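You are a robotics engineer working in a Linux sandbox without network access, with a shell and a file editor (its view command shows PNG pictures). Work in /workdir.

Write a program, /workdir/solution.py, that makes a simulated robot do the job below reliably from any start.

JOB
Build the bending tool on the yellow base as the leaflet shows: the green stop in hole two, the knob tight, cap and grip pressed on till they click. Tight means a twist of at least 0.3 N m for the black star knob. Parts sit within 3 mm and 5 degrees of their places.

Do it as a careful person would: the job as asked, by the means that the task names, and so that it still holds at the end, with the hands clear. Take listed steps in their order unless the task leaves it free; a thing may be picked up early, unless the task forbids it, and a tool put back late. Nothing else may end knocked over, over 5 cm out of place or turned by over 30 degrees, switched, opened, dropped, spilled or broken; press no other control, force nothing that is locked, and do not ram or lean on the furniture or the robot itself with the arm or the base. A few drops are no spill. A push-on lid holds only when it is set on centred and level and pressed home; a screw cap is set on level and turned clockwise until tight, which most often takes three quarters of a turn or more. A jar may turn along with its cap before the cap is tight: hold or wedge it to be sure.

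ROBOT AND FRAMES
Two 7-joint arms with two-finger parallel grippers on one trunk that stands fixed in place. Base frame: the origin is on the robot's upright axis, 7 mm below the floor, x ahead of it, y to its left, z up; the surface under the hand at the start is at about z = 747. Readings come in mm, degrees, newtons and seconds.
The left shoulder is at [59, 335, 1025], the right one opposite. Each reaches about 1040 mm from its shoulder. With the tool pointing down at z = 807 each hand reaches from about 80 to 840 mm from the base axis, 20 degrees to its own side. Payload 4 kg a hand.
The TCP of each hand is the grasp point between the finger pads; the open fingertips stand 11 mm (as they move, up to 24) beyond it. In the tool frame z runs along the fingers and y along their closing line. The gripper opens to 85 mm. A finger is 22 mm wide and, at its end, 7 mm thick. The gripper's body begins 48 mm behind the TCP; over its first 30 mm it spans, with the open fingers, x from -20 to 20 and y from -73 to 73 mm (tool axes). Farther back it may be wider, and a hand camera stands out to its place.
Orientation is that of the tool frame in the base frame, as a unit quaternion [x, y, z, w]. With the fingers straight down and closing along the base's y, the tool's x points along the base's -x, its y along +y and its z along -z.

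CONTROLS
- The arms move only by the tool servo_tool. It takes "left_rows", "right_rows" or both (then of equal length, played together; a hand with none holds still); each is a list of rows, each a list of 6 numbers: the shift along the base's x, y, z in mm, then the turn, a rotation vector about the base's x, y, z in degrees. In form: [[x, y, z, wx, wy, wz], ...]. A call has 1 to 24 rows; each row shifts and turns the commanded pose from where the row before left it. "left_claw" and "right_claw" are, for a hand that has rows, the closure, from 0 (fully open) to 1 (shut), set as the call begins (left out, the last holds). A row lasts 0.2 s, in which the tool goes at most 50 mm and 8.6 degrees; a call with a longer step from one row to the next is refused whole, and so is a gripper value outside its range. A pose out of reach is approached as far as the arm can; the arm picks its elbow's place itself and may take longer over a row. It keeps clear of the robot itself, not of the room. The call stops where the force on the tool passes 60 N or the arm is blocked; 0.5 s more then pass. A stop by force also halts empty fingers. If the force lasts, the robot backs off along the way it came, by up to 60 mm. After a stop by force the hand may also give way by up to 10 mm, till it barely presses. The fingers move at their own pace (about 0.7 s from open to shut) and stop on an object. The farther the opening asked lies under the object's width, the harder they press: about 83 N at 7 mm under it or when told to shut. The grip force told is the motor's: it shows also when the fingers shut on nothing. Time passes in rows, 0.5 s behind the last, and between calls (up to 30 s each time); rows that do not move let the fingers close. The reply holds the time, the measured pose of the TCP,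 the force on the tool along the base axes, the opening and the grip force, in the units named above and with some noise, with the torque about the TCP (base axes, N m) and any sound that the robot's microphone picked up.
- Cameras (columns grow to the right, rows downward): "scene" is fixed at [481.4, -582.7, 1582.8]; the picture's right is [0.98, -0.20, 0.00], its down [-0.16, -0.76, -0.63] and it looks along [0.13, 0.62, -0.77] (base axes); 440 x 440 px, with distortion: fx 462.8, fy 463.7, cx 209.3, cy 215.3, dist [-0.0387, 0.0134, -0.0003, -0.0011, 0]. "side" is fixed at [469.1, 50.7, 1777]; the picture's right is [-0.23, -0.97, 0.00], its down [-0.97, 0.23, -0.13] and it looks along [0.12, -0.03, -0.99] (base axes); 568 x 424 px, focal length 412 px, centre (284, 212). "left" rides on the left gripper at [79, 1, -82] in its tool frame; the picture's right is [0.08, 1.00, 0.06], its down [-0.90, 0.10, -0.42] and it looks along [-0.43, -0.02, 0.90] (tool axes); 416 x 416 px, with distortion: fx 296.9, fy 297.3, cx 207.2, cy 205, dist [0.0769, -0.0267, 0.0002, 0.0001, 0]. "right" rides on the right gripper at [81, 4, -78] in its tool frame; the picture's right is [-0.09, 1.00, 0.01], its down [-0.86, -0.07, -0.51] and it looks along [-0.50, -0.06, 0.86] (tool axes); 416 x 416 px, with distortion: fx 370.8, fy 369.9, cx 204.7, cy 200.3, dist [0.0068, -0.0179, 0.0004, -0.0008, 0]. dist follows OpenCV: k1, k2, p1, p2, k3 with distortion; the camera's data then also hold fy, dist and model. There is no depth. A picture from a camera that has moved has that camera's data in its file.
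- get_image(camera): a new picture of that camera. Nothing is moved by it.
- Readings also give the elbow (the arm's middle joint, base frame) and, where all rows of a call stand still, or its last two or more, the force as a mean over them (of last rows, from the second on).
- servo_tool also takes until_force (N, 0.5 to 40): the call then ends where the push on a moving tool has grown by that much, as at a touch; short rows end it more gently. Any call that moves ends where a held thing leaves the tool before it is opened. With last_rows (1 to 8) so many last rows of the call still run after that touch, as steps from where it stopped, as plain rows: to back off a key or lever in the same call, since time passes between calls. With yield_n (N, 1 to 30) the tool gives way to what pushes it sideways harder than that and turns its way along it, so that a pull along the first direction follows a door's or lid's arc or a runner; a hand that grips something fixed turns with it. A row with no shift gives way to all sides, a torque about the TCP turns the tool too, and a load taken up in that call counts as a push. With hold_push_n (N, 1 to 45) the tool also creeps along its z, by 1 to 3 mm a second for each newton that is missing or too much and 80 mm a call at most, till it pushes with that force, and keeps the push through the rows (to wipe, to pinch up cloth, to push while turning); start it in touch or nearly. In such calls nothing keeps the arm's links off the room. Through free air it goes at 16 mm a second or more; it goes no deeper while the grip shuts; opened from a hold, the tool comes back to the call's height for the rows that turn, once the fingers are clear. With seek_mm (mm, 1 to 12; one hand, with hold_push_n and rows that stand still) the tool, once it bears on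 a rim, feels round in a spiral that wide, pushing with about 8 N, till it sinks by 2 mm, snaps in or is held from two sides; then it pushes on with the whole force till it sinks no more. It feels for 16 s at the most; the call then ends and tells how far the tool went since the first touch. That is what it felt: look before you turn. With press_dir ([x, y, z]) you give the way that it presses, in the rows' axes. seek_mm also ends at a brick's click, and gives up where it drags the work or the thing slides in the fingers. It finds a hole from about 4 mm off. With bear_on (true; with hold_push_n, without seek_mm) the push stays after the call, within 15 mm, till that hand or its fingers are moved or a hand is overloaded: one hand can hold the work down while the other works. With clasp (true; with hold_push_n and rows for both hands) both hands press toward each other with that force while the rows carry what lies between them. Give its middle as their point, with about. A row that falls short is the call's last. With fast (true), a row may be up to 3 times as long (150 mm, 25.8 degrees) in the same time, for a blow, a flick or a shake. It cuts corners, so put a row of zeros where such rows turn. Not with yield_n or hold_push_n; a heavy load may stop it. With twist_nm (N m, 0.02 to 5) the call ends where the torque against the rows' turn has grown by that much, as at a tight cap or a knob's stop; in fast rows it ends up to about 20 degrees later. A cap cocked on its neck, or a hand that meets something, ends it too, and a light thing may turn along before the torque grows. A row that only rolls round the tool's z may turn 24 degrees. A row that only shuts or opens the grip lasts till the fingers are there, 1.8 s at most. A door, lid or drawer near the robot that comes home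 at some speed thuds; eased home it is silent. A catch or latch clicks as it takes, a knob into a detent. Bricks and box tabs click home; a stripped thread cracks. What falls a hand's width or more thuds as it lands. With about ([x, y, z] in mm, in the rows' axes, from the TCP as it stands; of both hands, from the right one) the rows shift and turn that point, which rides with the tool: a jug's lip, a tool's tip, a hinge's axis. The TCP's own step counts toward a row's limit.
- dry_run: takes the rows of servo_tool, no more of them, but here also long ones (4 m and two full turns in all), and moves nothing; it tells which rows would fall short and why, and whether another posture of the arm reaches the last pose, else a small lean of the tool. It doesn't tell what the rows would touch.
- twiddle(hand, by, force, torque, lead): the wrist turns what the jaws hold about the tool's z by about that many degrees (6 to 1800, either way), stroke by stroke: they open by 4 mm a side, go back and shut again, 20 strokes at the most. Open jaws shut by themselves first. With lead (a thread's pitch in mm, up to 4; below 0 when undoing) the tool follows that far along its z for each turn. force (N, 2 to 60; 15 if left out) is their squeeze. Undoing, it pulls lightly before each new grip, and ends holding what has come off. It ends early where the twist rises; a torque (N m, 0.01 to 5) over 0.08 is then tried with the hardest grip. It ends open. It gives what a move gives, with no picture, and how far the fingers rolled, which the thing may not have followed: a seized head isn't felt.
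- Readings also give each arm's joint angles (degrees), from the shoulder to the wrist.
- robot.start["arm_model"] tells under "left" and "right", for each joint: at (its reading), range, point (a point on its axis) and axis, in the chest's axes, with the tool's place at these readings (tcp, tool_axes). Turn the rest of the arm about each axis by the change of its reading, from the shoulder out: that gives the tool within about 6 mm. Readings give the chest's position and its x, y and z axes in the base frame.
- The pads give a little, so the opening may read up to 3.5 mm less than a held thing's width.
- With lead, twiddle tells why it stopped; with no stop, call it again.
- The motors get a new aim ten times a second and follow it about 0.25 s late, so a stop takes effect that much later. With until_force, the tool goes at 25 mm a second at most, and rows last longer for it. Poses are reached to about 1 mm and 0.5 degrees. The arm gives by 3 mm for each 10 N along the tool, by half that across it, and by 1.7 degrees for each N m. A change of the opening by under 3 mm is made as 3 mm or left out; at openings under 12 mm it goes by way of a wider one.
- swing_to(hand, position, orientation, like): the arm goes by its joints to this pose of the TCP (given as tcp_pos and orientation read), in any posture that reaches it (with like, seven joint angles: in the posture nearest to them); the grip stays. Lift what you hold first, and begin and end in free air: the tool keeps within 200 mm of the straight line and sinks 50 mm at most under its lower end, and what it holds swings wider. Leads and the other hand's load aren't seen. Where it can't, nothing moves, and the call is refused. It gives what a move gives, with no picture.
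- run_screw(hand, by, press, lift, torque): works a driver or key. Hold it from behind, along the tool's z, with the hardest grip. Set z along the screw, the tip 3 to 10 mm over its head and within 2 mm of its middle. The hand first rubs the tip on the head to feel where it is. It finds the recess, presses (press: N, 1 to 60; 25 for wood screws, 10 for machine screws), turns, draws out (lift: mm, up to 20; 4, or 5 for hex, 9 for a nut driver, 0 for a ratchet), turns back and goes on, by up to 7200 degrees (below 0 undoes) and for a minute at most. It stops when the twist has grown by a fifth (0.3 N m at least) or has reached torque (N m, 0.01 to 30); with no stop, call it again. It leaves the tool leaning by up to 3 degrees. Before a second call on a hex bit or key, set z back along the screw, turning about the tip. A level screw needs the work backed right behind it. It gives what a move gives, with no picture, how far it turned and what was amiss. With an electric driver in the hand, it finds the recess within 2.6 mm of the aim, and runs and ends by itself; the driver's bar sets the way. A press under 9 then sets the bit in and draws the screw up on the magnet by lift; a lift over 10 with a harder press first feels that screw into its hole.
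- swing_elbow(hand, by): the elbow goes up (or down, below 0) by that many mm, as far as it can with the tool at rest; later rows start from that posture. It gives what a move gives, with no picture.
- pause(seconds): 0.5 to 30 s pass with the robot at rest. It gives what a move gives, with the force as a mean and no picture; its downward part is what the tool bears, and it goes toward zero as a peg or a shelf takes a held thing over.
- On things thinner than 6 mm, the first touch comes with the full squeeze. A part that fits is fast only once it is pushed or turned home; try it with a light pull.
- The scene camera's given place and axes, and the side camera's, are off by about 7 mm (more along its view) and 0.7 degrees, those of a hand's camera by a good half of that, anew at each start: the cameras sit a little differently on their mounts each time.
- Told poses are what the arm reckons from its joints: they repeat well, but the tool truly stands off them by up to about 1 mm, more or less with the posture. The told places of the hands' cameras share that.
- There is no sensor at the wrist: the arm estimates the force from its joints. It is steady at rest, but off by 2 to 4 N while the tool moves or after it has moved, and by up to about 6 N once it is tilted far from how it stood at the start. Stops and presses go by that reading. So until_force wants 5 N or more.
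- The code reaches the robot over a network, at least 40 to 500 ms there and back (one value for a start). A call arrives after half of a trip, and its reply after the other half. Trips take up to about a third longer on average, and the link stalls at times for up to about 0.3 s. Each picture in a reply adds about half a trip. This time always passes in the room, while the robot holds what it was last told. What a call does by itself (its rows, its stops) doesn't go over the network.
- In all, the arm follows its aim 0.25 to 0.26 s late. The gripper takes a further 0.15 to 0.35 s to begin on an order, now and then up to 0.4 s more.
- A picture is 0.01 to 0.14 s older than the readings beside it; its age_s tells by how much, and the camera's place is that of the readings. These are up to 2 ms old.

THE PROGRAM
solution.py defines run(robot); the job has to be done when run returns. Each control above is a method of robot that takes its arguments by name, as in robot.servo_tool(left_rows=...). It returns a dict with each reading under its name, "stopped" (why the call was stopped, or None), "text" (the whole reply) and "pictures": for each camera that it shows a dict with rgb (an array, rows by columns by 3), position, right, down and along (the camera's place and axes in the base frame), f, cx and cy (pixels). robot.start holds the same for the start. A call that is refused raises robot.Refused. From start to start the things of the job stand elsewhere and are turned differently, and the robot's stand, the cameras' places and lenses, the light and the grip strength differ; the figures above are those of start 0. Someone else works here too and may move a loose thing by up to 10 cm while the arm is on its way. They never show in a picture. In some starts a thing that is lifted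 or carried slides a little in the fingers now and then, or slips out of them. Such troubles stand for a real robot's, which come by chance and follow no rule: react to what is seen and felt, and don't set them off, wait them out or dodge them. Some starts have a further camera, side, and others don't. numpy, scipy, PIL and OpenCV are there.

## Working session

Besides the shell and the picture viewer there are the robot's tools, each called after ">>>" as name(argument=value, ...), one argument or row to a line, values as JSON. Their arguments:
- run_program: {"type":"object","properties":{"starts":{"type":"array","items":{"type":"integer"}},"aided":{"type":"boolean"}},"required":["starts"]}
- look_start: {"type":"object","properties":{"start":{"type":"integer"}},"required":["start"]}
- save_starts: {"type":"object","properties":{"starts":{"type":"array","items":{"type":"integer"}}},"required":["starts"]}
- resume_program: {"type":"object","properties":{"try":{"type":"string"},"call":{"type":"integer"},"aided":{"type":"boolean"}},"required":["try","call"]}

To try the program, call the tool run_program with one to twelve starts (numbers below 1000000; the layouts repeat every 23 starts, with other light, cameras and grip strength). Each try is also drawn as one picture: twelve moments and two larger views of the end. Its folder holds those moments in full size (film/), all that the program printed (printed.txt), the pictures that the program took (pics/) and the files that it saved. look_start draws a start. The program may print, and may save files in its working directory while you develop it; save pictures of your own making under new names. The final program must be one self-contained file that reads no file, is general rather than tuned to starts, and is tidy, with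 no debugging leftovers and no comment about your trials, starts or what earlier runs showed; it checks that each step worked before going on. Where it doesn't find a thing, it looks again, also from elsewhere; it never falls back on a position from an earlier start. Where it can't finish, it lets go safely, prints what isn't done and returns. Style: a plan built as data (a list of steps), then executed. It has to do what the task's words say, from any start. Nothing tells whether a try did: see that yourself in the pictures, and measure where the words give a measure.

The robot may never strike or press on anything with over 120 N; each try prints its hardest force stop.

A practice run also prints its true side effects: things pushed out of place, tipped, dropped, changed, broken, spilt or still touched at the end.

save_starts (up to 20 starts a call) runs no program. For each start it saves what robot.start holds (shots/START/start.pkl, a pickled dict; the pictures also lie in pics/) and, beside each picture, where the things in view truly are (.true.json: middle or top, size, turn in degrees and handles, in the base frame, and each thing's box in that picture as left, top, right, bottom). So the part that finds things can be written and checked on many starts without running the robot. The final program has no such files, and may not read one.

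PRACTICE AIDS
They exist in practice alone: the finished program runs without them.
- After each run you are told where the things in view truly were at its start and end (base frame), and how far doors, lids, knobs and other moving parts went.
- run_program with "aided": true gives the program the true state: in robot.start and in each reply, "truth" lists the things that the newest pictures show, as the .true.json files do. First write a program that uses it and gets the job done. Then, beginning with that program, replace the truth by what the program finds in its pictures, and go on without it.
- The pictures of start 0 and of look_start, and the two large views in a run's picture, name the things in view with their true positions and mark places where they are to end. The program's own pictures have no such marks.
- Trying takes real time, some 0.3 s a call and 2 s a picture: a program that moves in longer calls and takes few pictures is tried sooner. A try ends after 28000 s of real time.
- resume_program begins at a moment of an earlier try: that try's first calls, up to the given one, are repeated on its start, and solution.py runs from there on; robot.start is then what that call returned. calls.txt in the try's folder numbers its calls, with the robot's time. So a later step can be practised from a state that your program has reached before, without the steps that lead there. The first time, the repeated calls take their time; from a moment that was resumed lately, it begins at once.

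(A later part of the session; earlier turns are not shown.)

```bash
cd /workdir && wc -l src/*.py && ls
```

```text
   88 src/a_geom.py
  100 src/b_shape.py
   44 src/c_parts.py
  180 src/d_view.py
   85 src/e_fit.py
  196 src/f_arm.py
  298 src/g_find.py
  256 src/h_plan.py
  729 src/i_job.py
 1976 total
__pycache__
basepos.py
build.sh
dev
lg
lib0.py
lib1.py
mont.py
pics
runs
shots
sm
solution.py
src
src_034
src_040
src_v1
start0
truth.py
```

```bash
cd /workdir && cat src/i_job.py
```

```text
# ---------------------------------------------------------------- the job

class Step(NamedTuple):
    """A part, the thing that carries it, and its seat on that thing. entry is how far above the seat it
    meets its post or hole, lip where the fit gets close, proud where the hand leaves it; from there it
    slides home or the finish takes it there."""
    part: str
    on: str
    seat: np.ndarray
    entry: float
    lip: float
    proud: float = 0
    finish: str = ''


PLAN = [
    Step('ring', 'base', 20 * UP, entry=74.5, lip=54, proud=8),
    Step('lever', 'base', 28 * UP, entry=66.5, lip=46),
    Step('lever', 'base', 28 * UP, entry=66.5, lip=46, finish='align'),
    Step('die', 'base', 50 * UP, entry=44.5, lip=24),
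    Step('washer', 'base', 74 * UP, entry=20.5, lip=20.5),
    Step('knob', 'base', 80 * UP, entry=14.5, lip=14.5, proud=8.3, finish='screw'),
    Step('pin', 'lever', ROLLER_SEAT * X + 8 * UP, entry=14, lip=14),
    Step('roller', 'lever', ROLLER_SEAT * X + 25 * UP, entry=30, lip=20.5),
    Step('cap', 'lever', ROLLER_SEAT * X + 46 * UP, entry=9, lip=9, proud=1.3, finish='press'),
    Step('grip', 'lever', SPIGOT * X + LEVER_TOP * UP, entry=40, lip=40, proud=1.3, finish='press'),
    Step('stop', 'base', HOLES[2] + 6 * UP, entry=14, lip=14),
    Step('lever', 'base', 28 * UP, entry=66.5, lip=46, finish='straighten'),
]
STEPS = {step.part: step for step in reversed(PLAN)}
ROUGH_BENCH = 742
TIGHT = 0.55
LEVER_DROOP, LEVER_TOPPLES = 0.9, 38
POKES = [radius * heading(angle) for radius, count in ((0, 1), (0.9, 5), (1.8, 9), (2.8, 12))
         for angle in np.arange(count) * 360 / count]


class Job:
    """The two hands and what they know of the bench."""

    def __init__(self, robot):
        self.hands = {side: Hand(robot, side) for side in SIDES}
        self.hand = self.hands['left']
        self.things, self.lost, self.done, self.shunned = {}, {}, [], []
        self.clutter, self.strayed, self.lever_weight = None, set(), 6.5
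        self.chance = np.random.default_rng(0)

    @property
    def base(self):
        return self.things['base']

    def others(self, *names):
        return [body for name, body in self.things.items() if name not in names]

    def room(self, *without):
        return Room(self.others(*without), self.base.pose.p[2])

    def seat(self, step, lift=0.0):
        carrier = self.things[step.on] if step.on in ('base', *self.done) else self.seated(STEPS[step.on])
        return Pose(carrier.point(step.seat + lift * UP), carrier.pose.R)

    def seated(self, step, lift=0.0):
        return Body(step.part, self.seat(step, lift), self.base.scale)

    def height_on_seat(self, step):
        """How far above its seat the part is thought to be; infinite if it is elsewhere."""
        part = self.things.get(step.part)
        offset = self.seat(step).inv()(part.pose.p) if part else np.full(3, np.inf)
        return offset[2] if norm(offset[:2]) < 5 else np.inf

    def entered(self, step):
        return self.height_on_seat(step) < (step.lip - 2) * self.base.scale

    # ------------------------------------------------------------ getting about

    def travel(self, goal):
        for pose in plan_route(self.room(), self.hand, goal) if self.things else [goal]:
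            self.hand.go(pose, 20 if self.hand.load else 45)

    def above(self, tool):
        """The lowest pose over this one in which the hand and its load are clear of everything."""
        room = self.room()
        poses = [tool.shifted(rise * UP) for rise in range(45, HOVER + 11, 15)]
        return next((pose for pose in poses if room.leeway(self.hand, pose) > 20), poses[-1])

    def park(self):
        self.travel(self.hand.parking)
        self.hand.unwind()

    def use(self, side):
        """Changes to this hand, parking the other."""
        if side != self.hand.side:
            self.park()
            self.hand = self.hands[side]
        return self.hand

    # ------------------------------------------------------------ looking

    def survey(self, shift=0):
        """Views of the whole work area from above."""
        views, stations = [], [(550, 8), (620, 28), (800, 28)]
        for side in sorted(SIDES, key=lambda side: side != self.hand.side):
            hand = self.use(side)
            hand.open_to(WIDE_OPEN)
            for y, order in ((450, 1), (270, -1), (90, 1)):
                for x, lean in stations[::order]:
                    eye = np.array([x, y * SIDES[side] + 30 + shift, ROUGH_BENCH + 395])
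                    axes = tool_axes(0, lean - abs(shift) / 6)
                    self.travel(Pose(eye - axes @ hand.camera.mount.p, axes))
                    views.append(hand.look())
        return views

    def look_at(self, spot, distances, side=None):
        """Views of the spot from different sides."""
        hand, views = self.use(side or self.hand.side), []
        hand.open_to(WIDE_OPEN)
        for distance in distances:
            pose = plan_view(self.room(), hand, spot, distance, views)
            if pose:
                self.travel(pose)
                views.append(hand.look())
        return views

    def nearest_side(self, spot):
        return min(SIDES, key=lambda side: abs(spot[1] - 335 * SIDES[side]) - 150 * (side == self.hand.side))

    def take_stock(self, shift):
        """Measures the base, and with it the cameras; then finds all the rest."""
        self.use('right')
        views = self.survey(shift)
        spot = spot_base(views, ROUGH_BENCH + PLATE)
        foot = Pose(spot - PLATE * UP, turn(-90 * UP))
        self.things = {'base': Body('base', foot, 1.0), 'leaflet': Body('leaflet', foot @ Pose(140 * Y, turn(60 * X)), 1.0)}
        close = [view for side in (self.hand.side, *set(SIDES) - {self.hand.side})
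                 for view in self.look_at(spot, (330, 270, 270, 250), side)]
        base = measure_base(spot, views + close)
        if not base:
            raise Setback('the yellow base was not found')
        self.things = {'base': base, 'leaflet': find_leaflet(views, base)}
        self.things.update(find_things(USUAL_WAYS, views + close, base, self.others()))
        self.clutter = (edginess(views, base.pose.p[2]) > 0.3) & ~ndimage.binary_dilation(cells_under(self.others()), iterations=12)
        log('base', base.pose.p, base.pose.yaw, base.scale, *[f"{n} {getattr(b, 'score', 0):.2f}" for n, b in self.things.items()])  # DEV
        keep('stock', self, views + close)  # DEV

    def search(self, name):
        """Looks for a part that is lost: on its seat, near where it was last, then all over the bench.
        If that fails, all loose parts are told apart anew, as it may have been taken for another."""
        spot, step, mistaken = self.lost.get(name), STEPS[name], []
        looks = [lambda side=side: self.survey(side * self.chance.uniform(15, 55)) for side in (1, -1)]
        if (spot is None or norm((spot - self.seated(step).middle)[:2]) < 40) and self.inspect(step) < np.inf:
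            return
        if spot is not None:
            looks.insert(0, lambda: self.look_at(np.r_[spot[:2], self.base.pose.p[2]], (360, 330, 330, 300)))
        self.strayed.add(name)
        for look in looks:
            views = look()
            keep('search_' + name, self, views)  # DEV
            for _ in range(3):
                found = find_things({name: all_ways(name)}, views, self.base, self.others() + mistaken, self.clutter)
                if not found:
                    break
                log('found', name, found[name].pose.p, angle_between(found[name].pose.axis, UP), found[name].score, off(found[name]))  # DEV
                self.things.update(found)
                if self.examine(name):
                    return
                mistaken.append(found[name])
        loose = {other: USUAL_WAYS[other] for other in STEPS if other not in self.done}
        self.things.update(find_things(loose, views, self.base, self.others(*loose)))
        self.lost[name] = spot
        raise Setback(f'the {name} was not found')

    def lose(self, name):
        self.lost[name] = self.things.pop(name).middle

    def level_under(self, part):
        """The height of the bench, or of the base or the holder's board if the part is on that."""
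        boards = [self.base] + [body for body in self.others() if body.name == 'holder' and part.name != 'pin']
        return self.base.pose.p[2] + sum(board.shape.solids[0].z1 * board.scale for board in boards
                                         if board.shape.solids[0].covers(board.local(part.middle)[:2]))

    def examine(self, name):
        """Takes a close look at a loose part; tells whether it is there."""
        strayed = name in self.strayed
        views = self.look_at(self.things[name].middle, (300, 270, 270) if name == 'lever' else (230,) * (2 + 2 * strayed))
        part, share = fit_loose(self.things[name], views, self.others(name) if strayed else ())
        log('locate', name, part.pose.p, part.pose.p - self.things[name].pose.p, angle_between(part.pose.axis, UP), share, edge_scores(part, views), off(part))  # DEV
        keep('locate_' + name, self, views, part)  # DEV
        if share > (0.3 if name == 'pin' else 0.4):
            sunk = self.level_under(part) - part.bottom
            self.things[name] = part.at(part.pose.shifted(sunk * UP * (-1.5 < sunk < 4 and name != 'lever')))
        else:
            self.lose(name)
        return name in self.things

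    def locate(self, name):
        """Makes sure where a part is, searching for it if it isn't where it was."""
        if name not in self.things or self.height_on_seat(STEPS[name]) == np.inf and not self.examine(name):
            self.search(name)

    def follow_lever(self, views, angle=0, shift=np.zeros(3)):
        """Measures how the fitted lever is turned on the post, from a guess at the angle; shift is how far
        off the views show the base. Tells whether the views show the lever well enough."""
        lever = self.things['lever']
        blinds = self.others('lever', 'leaflet') + ([self.hand.carried()] if self.hand.load else [])
        guess = lever.at(lever.pose.turned(angle * UP, lever.pose.p).shifted(shift))
        seen, share = fit(guess, views, (0.1, 0.1, 0.1), (0, 0, 5), blinds, (12, 6, 4, 2.5), Pose(guess.pose.p))
        plain = share > 0.4 and max(view.sees(seen) for view in views) > 0.3
        log('   lever', angle, wrap(seen.pose.yaw - self.base.pose.yaw), seen.pose.p - guess.pose.p, share, plain, off(seen))  # DEV
        keep('follow', self, views, seen)  # DEV
        if plain:
            self.turn_lever(seen.pose.yaw - lever.pose.yaw)
        return plain

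    def measure_lever(self):
        """Looks at the fitted lever; gives how far it is turned from where it should point."""
        for distances in ((300, 270), (360, 330, 300)):
            views = self.look_at(self.things['lever'].middle, distances)
            if self.follow_lever(views, reddest_turn(self.things['lever'], views)):
                return wrap(self.things['lever'].pose.yaw - self.base.pose.yaw)
        raise Setback('the lever cannot be made out on its post')

    def turn_lever(self, angle):
        """Notes that the fitted lever has turned, with all that is on it."""
        riders = [step.part for step in PLAN if step.on == 'lever' and self.height_on_seat(step) < np.inf]
        for name in ['lever', *riders]:
            self.things[name] = self.things[name].at(self.things[name].pose.turned(angle * UP, self.base.pose.p))

    def inspect(self, step):
        """Looks at the seat; gives how far above it the part is, infinite if it isn't there."""
        name = step.part
        views = self.look_at(self.seated(step).middle, (330, 300, 270) if name == 'lever' else (240, 240, 240))
        if step.on in self.done:
            self.follow_lever(views, reddest_turn(self.things['lever'], views))
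        part = self.seated(step)
        seen, share = fit_on_seat(part, step.entry * part.scale, views, self.others(name, 'leaflet'))
        if name == 'lever' and share < 0.55:
            seen, share = max((seen, share), fit_hanging(self.base, views), key=lambda pair: pair[1])
        log('inspect', name, seen.pose.p - part.pose.p, wrap(seen.pose.yaw - self.base.pose.yaw), angle_between(seen.pose.axis, UP), share, off(seen))  # DEV
        keep('inspect_' + name, self, views, seen)  # DEV
        self.things[name] = seen
        height = self.height_on_seat(step) if share > 0.4 else np.inf
        if height == np.inf:
            self.lose(name)
        elif height < 2.5:
            droop = Pose(0.3 * UP, turn(wrap(seen.pose.yaw - part.pose.yaw) * UP) @ turn(LEVER_DROOP * Y * (name == 'lever')))
            self.things[name] = part.at(part.pose @ droop)
        return height

    # ------------------------------------------------------------ handling

    def take_hold(self, name, transfer):
        """Comes down on the part, keeping it in sight, and shuts the fingers on it."""
        hand, part = self.use(transfer.side), self.things[name]
        self.shunned.append((hand.side, part.pose @ transfer.hold))
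        self.travel((part.pose @ transfer.hold).shifted(HOVER * UP))
        hand.open_to(transfer.width + 2 * FINGER_GAP)
        yaw = 2 * (name in ('lever', 'knob') or abs(part.pose.axis[2]) < 0.9)
        for lift, reaches in ((45, (12, 7, 4, 2.5)), (15, (6, 4, 2.5))):
            hand.go((part.pose @ transfer.hold).shifted(lift * UP), 5, until_force=12)
            view = hand.look()
            seen, share = fit(part, [view], (3, 3, 0), (0, 0, yaw), self.others(name), reaches, Pose(part.middle))
            log('   track', lift, seen.pose.p - part.pose.p, wrap(seen.pose.yaw - part.pose.yaw), share, off(seen))  # DEV
            keep('track_' + name, self, [view], seen)  # DEV
            if share < 0.3:
                self.lose(name)
                raise Setback(f'the {name} is no longer where it was')
            self.things[name] = part = seen
        short = hand.lower(part.pose @ transfer.hold)
        if short > 2.5:
            raise Setback(f'the fingers met something on their way to the {name}')
        hand.open_to(transfer.width - 6 if name == 'grip' else 0)
        view = hand.look()
        if not 0.7 * transfer.width < hand.opening < transfer.width + 3:
            raise Setback(f'the fingers did not close on the {name}')
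        seen, share = fit(part, [view], (2, 2, 0), (0, 0, yaw), self.others(name), frame=Pose(part.middle))
        log('   shut', short, hand.opening, transfer.width, hand.reading('grip_force'), seen.pose.p - part.pose.p, share, off(seen))  # DEV
        keep('shut_' + name, self, [view], seen)  # DEV
        hand.load = self.things.pop(name).at(view.tool.inv() @ seen.pose)
        hand.bias, hand.last_seen, hand.sounds = seen.pose.inv() @ fit_held(seen, view, 3)[0].pose, view.tool, ''
        self.shunned.pop()

    def lift(self):
        """Lifts the load clear. Where the shoulder can't raise it, it is first drawn a little nearer."""
< truncated lines 286-418 >
...= view.sees(self.base) > 0.35 and share > 0.3 and norm(shift) < 3
        if step.on == 'lever':
            self.follow_lever([view], 0, shift)
        return self.seat(step, step.proud).shifted(shift) @ spin @ hand.load.pose.inv()

    def insert(self, step, target):
        """Lowers the load onto its seat."""
        hand, spin = self.hand, self.seat(step, step.proud).inv() @ target
        entry, lip = (np.array([step.entry, step.lip]) - step.proud) * self.base.scale
        goal = target @ hand.load.pose.inv()
        self.shunned.append((hand.side, goal))
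        self.travel(goal.shifted((entry + 25) * UP))
        for height in (entry + 12, entry + 6, lip + 4):
            goal = self.sight(step, spin)
            if not hand.move(goal.shifted(height * target.axis), 3, until_force=8):
                break
            log('   hover', (hand.tool.p - hand.aim.p) @ self.base.pose.R, turn_vector(hand.tool.R @ hand.aim.R.T))  # DEV
            hand.allow_for_sag()
        if step.part == 'lever':
            goal = self.start_lever(goal @ hand.load.pose, lip)
        if step.part == 'grip':
            goal = self.feel_down(goal, target.axis, entry - 14, 7)
            hand.open_to(0)
            hand.lower(goal.shifted(-3 * target.axis), force=12)
        else:
            self.feel_down(goal, target.axis, 0, max(min(8, 0.6 * entry), lip - 12))
        self.shunned.pop()

    def tipping(self):
        """How far the lever seems to have tipped between the pads, hub up."""
        view = self.hand.look()
        held = self.hand.carried(view.tool)
        seen, _ = fit_held(held, view, 0)
        keep('tipping', self, [view], seen)  # DEV
        return turn_vector(held.pose.R.T @ seen.pose.R)[1]

    def start_lever(self, target, lip):
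        """Gets the lever's bore over the shoulder of the post; gives the tool's pose for having it rest on its seat.
        Where the bore catches, the lever tips before any force is felt, so this goes by sight."""
        hand, level = self.hand, self.tipping()
        for poke in POKES[:15]:
            goal = target.shifted(0.4 * target.R[:, 0] + 0.7 * poke) @ hand.load.pose.inv()
            for depth in (-5, 5, 12):
                hand.move(goal.shifted((lip - depth) * UP), 2, until_force=10)
                tipped = self.tipping() - level
                log('   dip', poke, depth, tipped, (hand.tool.p - goal.p) @ target.R, hand.reading('ft_force'), off(hand.carried()))  # DEV
                if abs(tipped) > 1.3:
                    break
            else:
                return goal
            hand.load = hand.load.at(hand.load.pose.turned(tipped * hand.load.pose.R[:, 1], hand.load.point(BALANCE)))
            if abs(tipped) > 8 or angle_between(hand.load.pose.axis, -UP) > 35:
                break
        raise Setback('the lever would not go onto the post')

    def feel_down(self, goal, axis, height, slack):
        """Gets down along the axis to this height over the goal, feeling about for the way in where the load
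        is held up; gives the goal as it was felt to be."""
        hand = self.hand
        for count, poke in enumerate(POKES):
            if count:
                hand.move(hand.aim.shifted(2 * UP), 10)
                hand.move(goal.shifted(poke + (hand.aim.p[2] - goal.p[2]) * axis), 10)
            short = hand.lower(goal.shifted(poke + (height - 3) * axis), force=min(8 + count, 14)) - 3
            log('   poke', count, short, hand.tool.p - goal.p, hand.reading('ft_force'))  # DEV
            if short < slack:
                return goal.shifted(poke)
        raise Setback(f'the {hand.load.name} would not go down onto its seat')

    def hold_in_place(self, name, angle=0):
        """Takes hold of a part that is on the tool, such that the hand can follow it round the post by this angle."""
        part, grasps = self.things[name], SPIGOT_GRASPS if name == 'lever' else GRASPS[name]
        transfer = plan_transfer(self.room(name), part, [part.pose.turned(angle * UP, self.base.pose.p)], 0, grasps, self.shunned)
        if not transfer.side:
            raise Setback(f'neither hand can take hold of the {name}')
        log('in place', name, describe(transfer, part))  # DEV
        self.take_hold(name, transfer)

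    def push_heel(self, depth):
        """Pushes the lever down behind the post, which frees its bore from the load of its long end."""
        plan = plan_push(self.room('lever'), self.things['lever'], depth, self.shunned)
        if not plan:
            raise Setback('neither hand can push the lever down')
        hand, tool = self.use(plan[0]), plan[1]
        self.travel(tool.shifted(60 * UP))
        hand.open_to(0)
        hand.go(tool.shifted(10 * UP), 5, until_force=12)
        short = hand.lower(tool.shifted(-(depth + 12) * UP), force=40)
        log('   heel', depth, short - 12, hand.tool.p - tool.p, hand.reading('ft_force'), plan[0], tool.yaw, angle_between(tool.axis, -UP))  # DEV

    def settle(self, step):
        """Sees that the part is on its seat, pushing it down if it has stuck on the way."""
        for _ in range(3):
            height = self.inspect(step)
            if height < 2.5:
                return
            if not self.entered(step):
                break
            if step.part == 'lever':
                self.push_heel(height)
            else:
                self.hold_in_place(step.part)
                self.hand.lower(self.hand.aim.shifted((step.proud - height - 5) * UP), force=25)
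            self.release()
        raise Setback(f'the {step.part} does not sit on its seat')

    def press(self, step):
        """Presses the part harder and harder until it clicks."""
        if not self.hand.load:
            self.hold_in_place(step.part)
            self.hand.open_to(0)
        hand = self.hand
        for force in (12, 22, 30, 36, 41, 45):
            if 'snap' not in hand.sounds:
                hand.push_down(force)
                log('   press', force, hand.tool.p, hand.reading('ft_force'), hand.sounds.split())  # DEV
        for _ in range(4):
            if 'snap' not in hand.sounds:
                hand.send([[0, 0, -1, 0, 0, 0]])
                log('   press+', hand.tool.p, hand.reading('ft_force'), hand.sounds.split())  # DEV
        hand.push_down(1)
        self.release()
        if 'snap' not in hand.sounds:
            raise Setback(f'the {step.part} did not click')

    def screw(self, step):
        """Turns the knob down its thread, stroke by stroke, until it is tight."""
        if self.hand.load:
            self.release()
        travel = self.inspect(step)
        plan = self.entered(step) and plan_stroke(self.room('knob'), self.things['knob'], self.shunned)
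        if not plan:
            raise Setback('the knob does not sit where a hand can turn it')
        hand, (start, stroke), centre = self.use(plan[0]), plan[1:], self.things['knob'].pose.p
        log('   stroke', plan[0], stroke, start.yaw, angle_between(start.axis, -UP))  # DEV
        width = GRASPS['knob'][0].width * self.base.scale
        self.travel(start.shifted(40 * UP))
        idle = hand.twist(12)
        for turned in range(0, 9 * 360, stroke):
            hand.open_to(width + 5 + 2 * FINGER_GAP)
            if turned:
                hand.send(rows_along(helix(hand.tool, centre, -stroke)))
                hand.aim = hand.tool
            hand.go(start.shifted(-min(PITCH * turned / 360, travel) * UP), 4, until_force=10)
            hand.open_to(0)
            log('   shut', hand.tool.p - start.p, hand.opening, hand.reading('ft_force'))  # DEV
            if abs(hand.opening - width - 1) > 5:
                raise Setback('the fingers did not close on the knob')
            if self.tighten(centre, stroke, idle):
                hand.open_to(width + 5)
                return self.release()
        raise Setback('the knob did not get tight')

    def tighten(self, centre, stroke, idle):
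        """Makes one stroke, little by little once the knob resists. Tells whether it has come tight: the twist
        shows it, or the star stands against the hardest grip and forces the fingers apart."""
        hand, start, twists, narrowest = self.hand, self.hand.tool, [0, 0], self.hand.opening
        for _ in range(40):
            left = stroke - (wrap(start.yaw - hand.tool.yaw - 90) + 90)
            narrowest = min(narrowest, hand.opening)
            if max(twists[-2:]) > 0.2 or hand.opening > narrowest + 1:
                hand.send(rows_along(helix(hand.tool, centre, 4)))
                twists.append(hand.twist() - idle)
                log('   twist', left, twists[-1], hand.tool.p - start.p, hand.opening, hand.reading('ft_force'))  # DEV
            elif left < 2 or hand.send(rows_along(helix(hand.tool, centre, left)), twist_nm=0.45):
                break
            else:
                twists.append(0.45)
            if min(twists[-2:]) > TIGHT or hand.opening > narrowest + 2.3:
                return True
        return False

    def swing_lever(self, angle):
        """Turns the fitted lever by its grip, or by its spigot while that is bare."""
        name = 'grip' if self.height_on_seat(STEPS['grip']) < np.inf else 'lever'
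        handle = self.things[name]
        self.hold_in_place(name, angle)
        hand, start = self.hand, self.hand.aim
        self.things[name], hand.load = handle, None
        for part in np.linspace(0, angle, int(abs(angle) / 8) + 2)[1:]:
            hand.go(start.turned(part * UP, self.base.pose.p), 4, until_force=15)
        self.turn_lever(angle)
        self.release()

    def align(self, step, tolerances=(6, 6, 6, 6, 6)):
        """Swings the lever until it points about as in the leaflet."""
        for tolerance in tolerances:
            askew = self.measure_lever()
            log('askew', askew)  # DEV
            if abs(askew) < tolerance:
                return
            self.swing_lever(np.clip(-askew, -62, 62))
        raise Setback(f'the {step.part} does not point as it should')

    def straighten(self, step):
        self.align(step, (0.5, 0.6, 0.8, 1.0))

    def uncover(self, step):
        """Swings the lever off a part that it shuts in, sets the part aside and swings the lever back."""
        def frees(angle):
            self.turn_lever(angle)
            transfer = self.plan_aside(step)
            self.turn_lever(-angle)
            return bool(transfer.side)

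        self.measure_lever()
        turns = free_turns(self.room(*self.done), self.things['lever'])
        angle = next((angle for angle in turns if abs(angle) in (30, 45, 60) and frees(angle)), 0)
        log('uncover', angle)  # DEV
        if angle:
            self.swing_lever(angle)
            self.locate(step.part)
            self.set_aside(step, needed=True)
            self.align(STEPS['lever'])

    def make_way(self):
        """Sets aside the loose parts that the lever would meet or shut in."""
        outline = cKDTree(self.seated(STEPS['lever']).skin[:, :2])
        for later in PLAN:
            if later.part in self.things and later.part not in ('lever', *self.done):
                if outline.query(self.things[later.part].skin[:, :2])[0].min() < 100:
                    self.locate(later.part)
                    self.set_aside(later, needed=outline.query(self.things[later.part].skin[:, :2])[0].min() < 8)

    def bring(self, step):
        """Takes the part from where it lies to its seat."""
        if step.part == 'lever':
            self.make_way()
        if step.on == 'lever':
            self.align(STEPS['lever'])
        self.locate(step.part)
        self.set_aside(step)
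        transfer = self.plan_fitting(step, self.things[step.part])
        if not transfer.side and 'lever' in self.done:
            self.uncover(step)
            transfer = self.plan_fitting(step, self.things[step.part])
        if not transfer.side:
            raise Setback(f'neither hand can take the {step.part} to its seat')
        log('fit', step.part, describe(transfer, self.things[step.part]))  # DEV
        self.pick(step.part, transfer)
        self.insert(step, transfer.target)

    def carry_out(self, step):
        mark(self, step)  # DEV
        for name in [*self.lost, step.part]:
            if name not in self.things:
                self.search(name)
        if not self.entered(step):
            self.bring(step)
        if step.finish:
            getattr(self, step.finish)(step)
        elif self.hand.load:
            self.release()
        if step.part not in self.done:
            self.settle(step)
        self.done.append(step.part)

    def lay_down_load(self):
        hand, room = self.hand, self.room()
        hold = hand.load.pose.inv()
        places = self.free_places(hand.carried(), angle_between(hold.axis, -UP) > 40)
        targets = [place @ Pose(R=turn(spin * UP)) for place in places for spin in (ONCE if hand.load.name == 'lever' else ANY_SIDE)]
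        _, target = cheapest([(effort(hand.side, target @ hold, HOVER, self.shunned) + norm(target.p - hand.aim.p) / 500, target)
                              for target in targets],
                             lambda target: room.crowding((target @ hold).shifted(5 * UP), hand.opening))
        if not target:
            raise Setback(f'there is no place to lay the {hand.load.name} down')
        self.lift()
        self.put_down(target)

    def recover(self):
        """After a setback: gets the hand empty and clear."""
        hand = self.hand
        hand.rest()
        hand.aim = hand.tool
        if hand.laden:
            self.attempt(self.lay_down_load)
        if hand.laden:
            self.attempt(hand.lower, hand.aim.shifted((self.base.pose.p[2] - hand.aim.p[2]) * UP))
        elif hand.load:
            self.lost[hand.load.name], hand.load = hand.carried().middle, None
        self.attempt(self.release)
        self.attempt(self.travel, hand.parking)
        self.attempt(hand.unwind)

    def attempt(self, action, *arguments):
        """Tells whether the action went through; prints why if it didn't."""
        try:
            action(*arguments)
        except Exception as setback:
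            print(setback)
            log('SETBACK', setback, '' if isinstance(setback, Setback) else traceback.format_exc())  # DEV
            return False
        return True

    def insist(self, action, *arguments):
        for _ in range(8):
            if self.attempt(action, *arguments):
                return True
            self.recover()
        return False


def run(robot):
    job = Job(robot)
    if any(job.attempt(job.take_stock, shift) for shift in (0, 50, -50)):
        for step in PLAN:
            if not job.insist(job.carry_out, step):
                break
    job.attempt(job.park)
    undone = [f'{step.finish or "fit"} the {step.part}' for step in PLAN[len(job.done):]]
    print('Not done: ' + ', '.join(undone) if undone else 'The bending tool is built.')
```

```bash
cd /workdir && sed -n 284,420p src/i_job.py
```

```text
    def lift(self):
        """Lifts the load clear. Where the shoulder can't raise it, it is first drawn a little nearer."""
        hand, start = self.hand, self.hand.aim
        for pull in (0, 20, 40, 55):
            hand.move(drawn_in(hand.side, start, 25, pull), 4.6, until_force=25)
            if hand.tool.p[2] > start.p[2] + 17 or hand.touched:
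                break
            log('HEAVY', pull, hand.tool.p - start.p, hand.reading('ft_force'))  # DEV
        if hand.touched:
            raise Setback(f'the {hand.load.name} does not come free')
        hand.go(self.above(hand.aim.shifted(-25 * UP)), 4.6, until_force=20)
        hand.aim = hand.tool

    def pick(self, name, transfer):
        self.take_hold(name, transfer)
        self.lift()
        self.check_hold(self.hand.look())
        self.lever_weight = max(self.lever_weight, 1 - self.hand.reading('ft_force')[2])

    def check_hold(self, view):
        """Sees whether the load still sits in the fingers as it did. A small slide is allowed for; that of
        a round part is taken to be up or down, unless the hand has been tipped over meanwhile."""
        hand, across = self.hand, view.sightline.R[:, 0]
        held = hand.carried(view.tool)
        seen, share = fit_held(held, view)
        pose, limit = seen.pose @ hand.bias.inv(), 9
        slide = norm(held.at(pose).middle - held.middle) / 2
        if held.name != 'lever':
            slide = (pose.p - held.pose.p) @ across
            pose = held.pose.shifted(slide / across[2] * UP)
            limit *= abs(across[2]) * (angle_between(view.tool.R[2], hand.last_seen.R[2]) < 25)
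        log('   hold', slide, hand.bias.p, share, hand.opening, hand.reading('ft_force')[2], off(held, view.tool.R))  # DEV
        keep('hold_' + held.name, self, [view], seen)  # DEV
        hand.last_seen = view.tool
        if share < 0.2 or not hand.laden or abs(slide) > max(1.2, limit):
            raise Setback(f'the {held.name} has slipped in the fingers')
        if abs(slide) > 1.2:
            log('   SLID', off(held.at(pose), view.tool.R))  # DEV
            hand.load = held.at(view.tool.inv() @ pose)

    def free_places(self, part, lying):
        """Some poses for the part on the bare bench, clear of the things and of the finished tool."""
        name, places, lever = part.name, [], self.seated(STEPS['lever'])
        askew = wrap(self.things['lever'].pose.yaw - lever.pose.yaw) if 'lever' in self.done else 0
        halfway = lever.at(lever.pose.turned(askew / 2 * UP, lever.pose.p))
        taken = cells_under([*self.others(name), *map(self.seated, PLAN), halfway])
        space = CELL * np.minimum(ndimage.distance_transform_edt(~taken), ndimage.distance_transform_edt(~self.clutter) + 10)
        spots = [self.base.pose([x, y, 0]) for x in range(-300, 301, 30) for y in range(-250, 81, 30)]
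        tilt, yaws, wanted, margin = 0, ONCE, 20, 40
        if name == 'lever':
            tilt = np.copysign(LEVER_TOPPLES, part.pose.R[2, 1]) if tumbled(part) else LYING[name]
            yaws, wanted, margin = range(0, 360, 20), 250, 20
        elif lying and name in LYING:
            tilt, yaws, wanted = LYING[name], range(0, 360, 30), 50
        for spot, yaw in itertools.product(sorted(spots, key=lambda spot: norm(spot - part.middle)), yaws):
            place = laid(name, part.scale, tilt, yaw, spot)
            cells = np.rint((place.skin[::9, :2] - AREA[0, 0]) / CELL).astype(int)
            if self.base.pose.inv()(place.skin)[:, 1].min() > -290 and cells.min() >= 0 and space[tuple(cells.T)].min() > margin:
                places.append(place.pose)
        return list(self.chance.permutation(places)[:wanted])

    def plan_fitting(self, step, part):
        """How to take the part to its seat once the steps before this one are done."""
        earlier = list(itertools.takewhile(lambda other: other is not step, PLAN))
        bodies = self.others(step.part, *(other.part for other in earlier)) + [self.seated(other) for other in earlier]
        room, seat = Room(bodies, self.base.pose.p[2]), self.seat(step, step.proud)
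        turns = free_turns(room, self.seated(step)) if step.part == 'lever' else []
        targets = {seat: 0} | {seat.turned(angle * UP, seat.p): 1 + abs(angle) / 100 for angle in turns if angle % 15 == 0}
        return plan_transfer(room, part, targets, step.entry + 25, GRASPS[step.part], self.shunned, self.lever_weight, targets.get)

    def plan_aside(self, step):
        """How to lay the part down where it is in nobody's way and can be fitted from, or else stood up."""
        def sequel(place):
            moved = part.at(place)
            if part.name == 'lever':
                moved = laid('lever', part.scale, LYING['lever'], place.yaw, np.r_[moved.middle[:2], room.bench])
            if not tumbled(moved):
                return self.plan_fitting(step, moved).cost
            upright = Pose([*moved.middle[:2], room.bench])
            return 2 + plan_transfer(room, moved, [upright], HOVER, grasps, self.shunned).cost

        part, room = self.things[step.part], self.room(step.part)
        grasps = GRASPS[part.name] + MAKESHIFT_GRASPS.get(part.name, [])
        ways = {part.name == 'grip', part.name == 'grip' or tumbled(part) and part.name in LYING}
        places = [place for lying in ways for place in self.free_places(part, lying)]
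        return plan_transfer(room, part, places, HOVER, grasps, self.shunned, self.lever_weight,
                             lambda place: sequel(place) + norm(place.p - part.pose.p) / 1000)

    def set_aside(self, step, needed=False):
        """Lays the part down elsewhere, if that is needed, if it has tumbled, or if that makes fitting it much easier."""
        for _ in range(3):
            part = self.things[step.part]
            direct = np.inf if needed or tumbled(part) else self.plan_fitting(step, part).cost
            transfer = self.plan_aside(step) if direct > 2.2 else Transfer()
            if transfer.cost + 0.8 >= direct:
                break
            log('aside', step.part, direct, describe(transfer, part))  # DEV
            self.pick(step.part, transfer)
            self.put_down(transfer.target)
            self.locate(step.part)
            needed = False
            if not (tumbled(part) or tumbled(self.things[step.part])):
                break
        if needed:
            raise Setback(f'the {step.part} is in the way and cannot be set aside')

    def put_down(self, target):
        hand, goal = self.hand, target @ self.hand.load.pose.inv()
        self.travel(goal.shifted(HOVER * UP))
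        hand.go(goal.shifted(20 * UP), 5, until_force=12)
        if hand.lower(goal.shifted(-3 * UP)) > 18:
            raise Setback(f'something is in the way of putting the {hand.load.name} down')
        self.release()

    def release(self):
        """Lets go of the load, if any, and draws the hand up; a finger that is under it comes out first."""
        hand = self.hand
        if hand.load:
            self.things[hand.load.name] = hand.carried()
        hand.let_go()
        if abs(hand.aim.R[2, 1]) > 0.5:
            hand.go(hand.aim.shifted(-30 * hand.aim.axis), 5, until_force=20)
        hand.go(self.above(hand.aim), 5, until_force=20)

    # ------------------------------------------------------------ fitting

    def sight(self, step, spin):
        """Looks at the load over its seat; gives the tool's pose for having it rest there."""
        hand = self.hand
        view = hand.look()
        self.check_hold(view)
        seen, share = fit(self.base, [view], (1, 1, 1), others=self.others('base', 'leaflet') + [hand.carried()])
        shift = seen.pose.p - self.base.pose.p
        log('   sight', shift, share, view.sees(self.base))  # DEV
        shift *= view.sees(self.base) > 0.35 and share > 0.3 and norm(shift) < 3
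        if step.on == 'lever':
            self.follow_lever([view], 0, shift)
```

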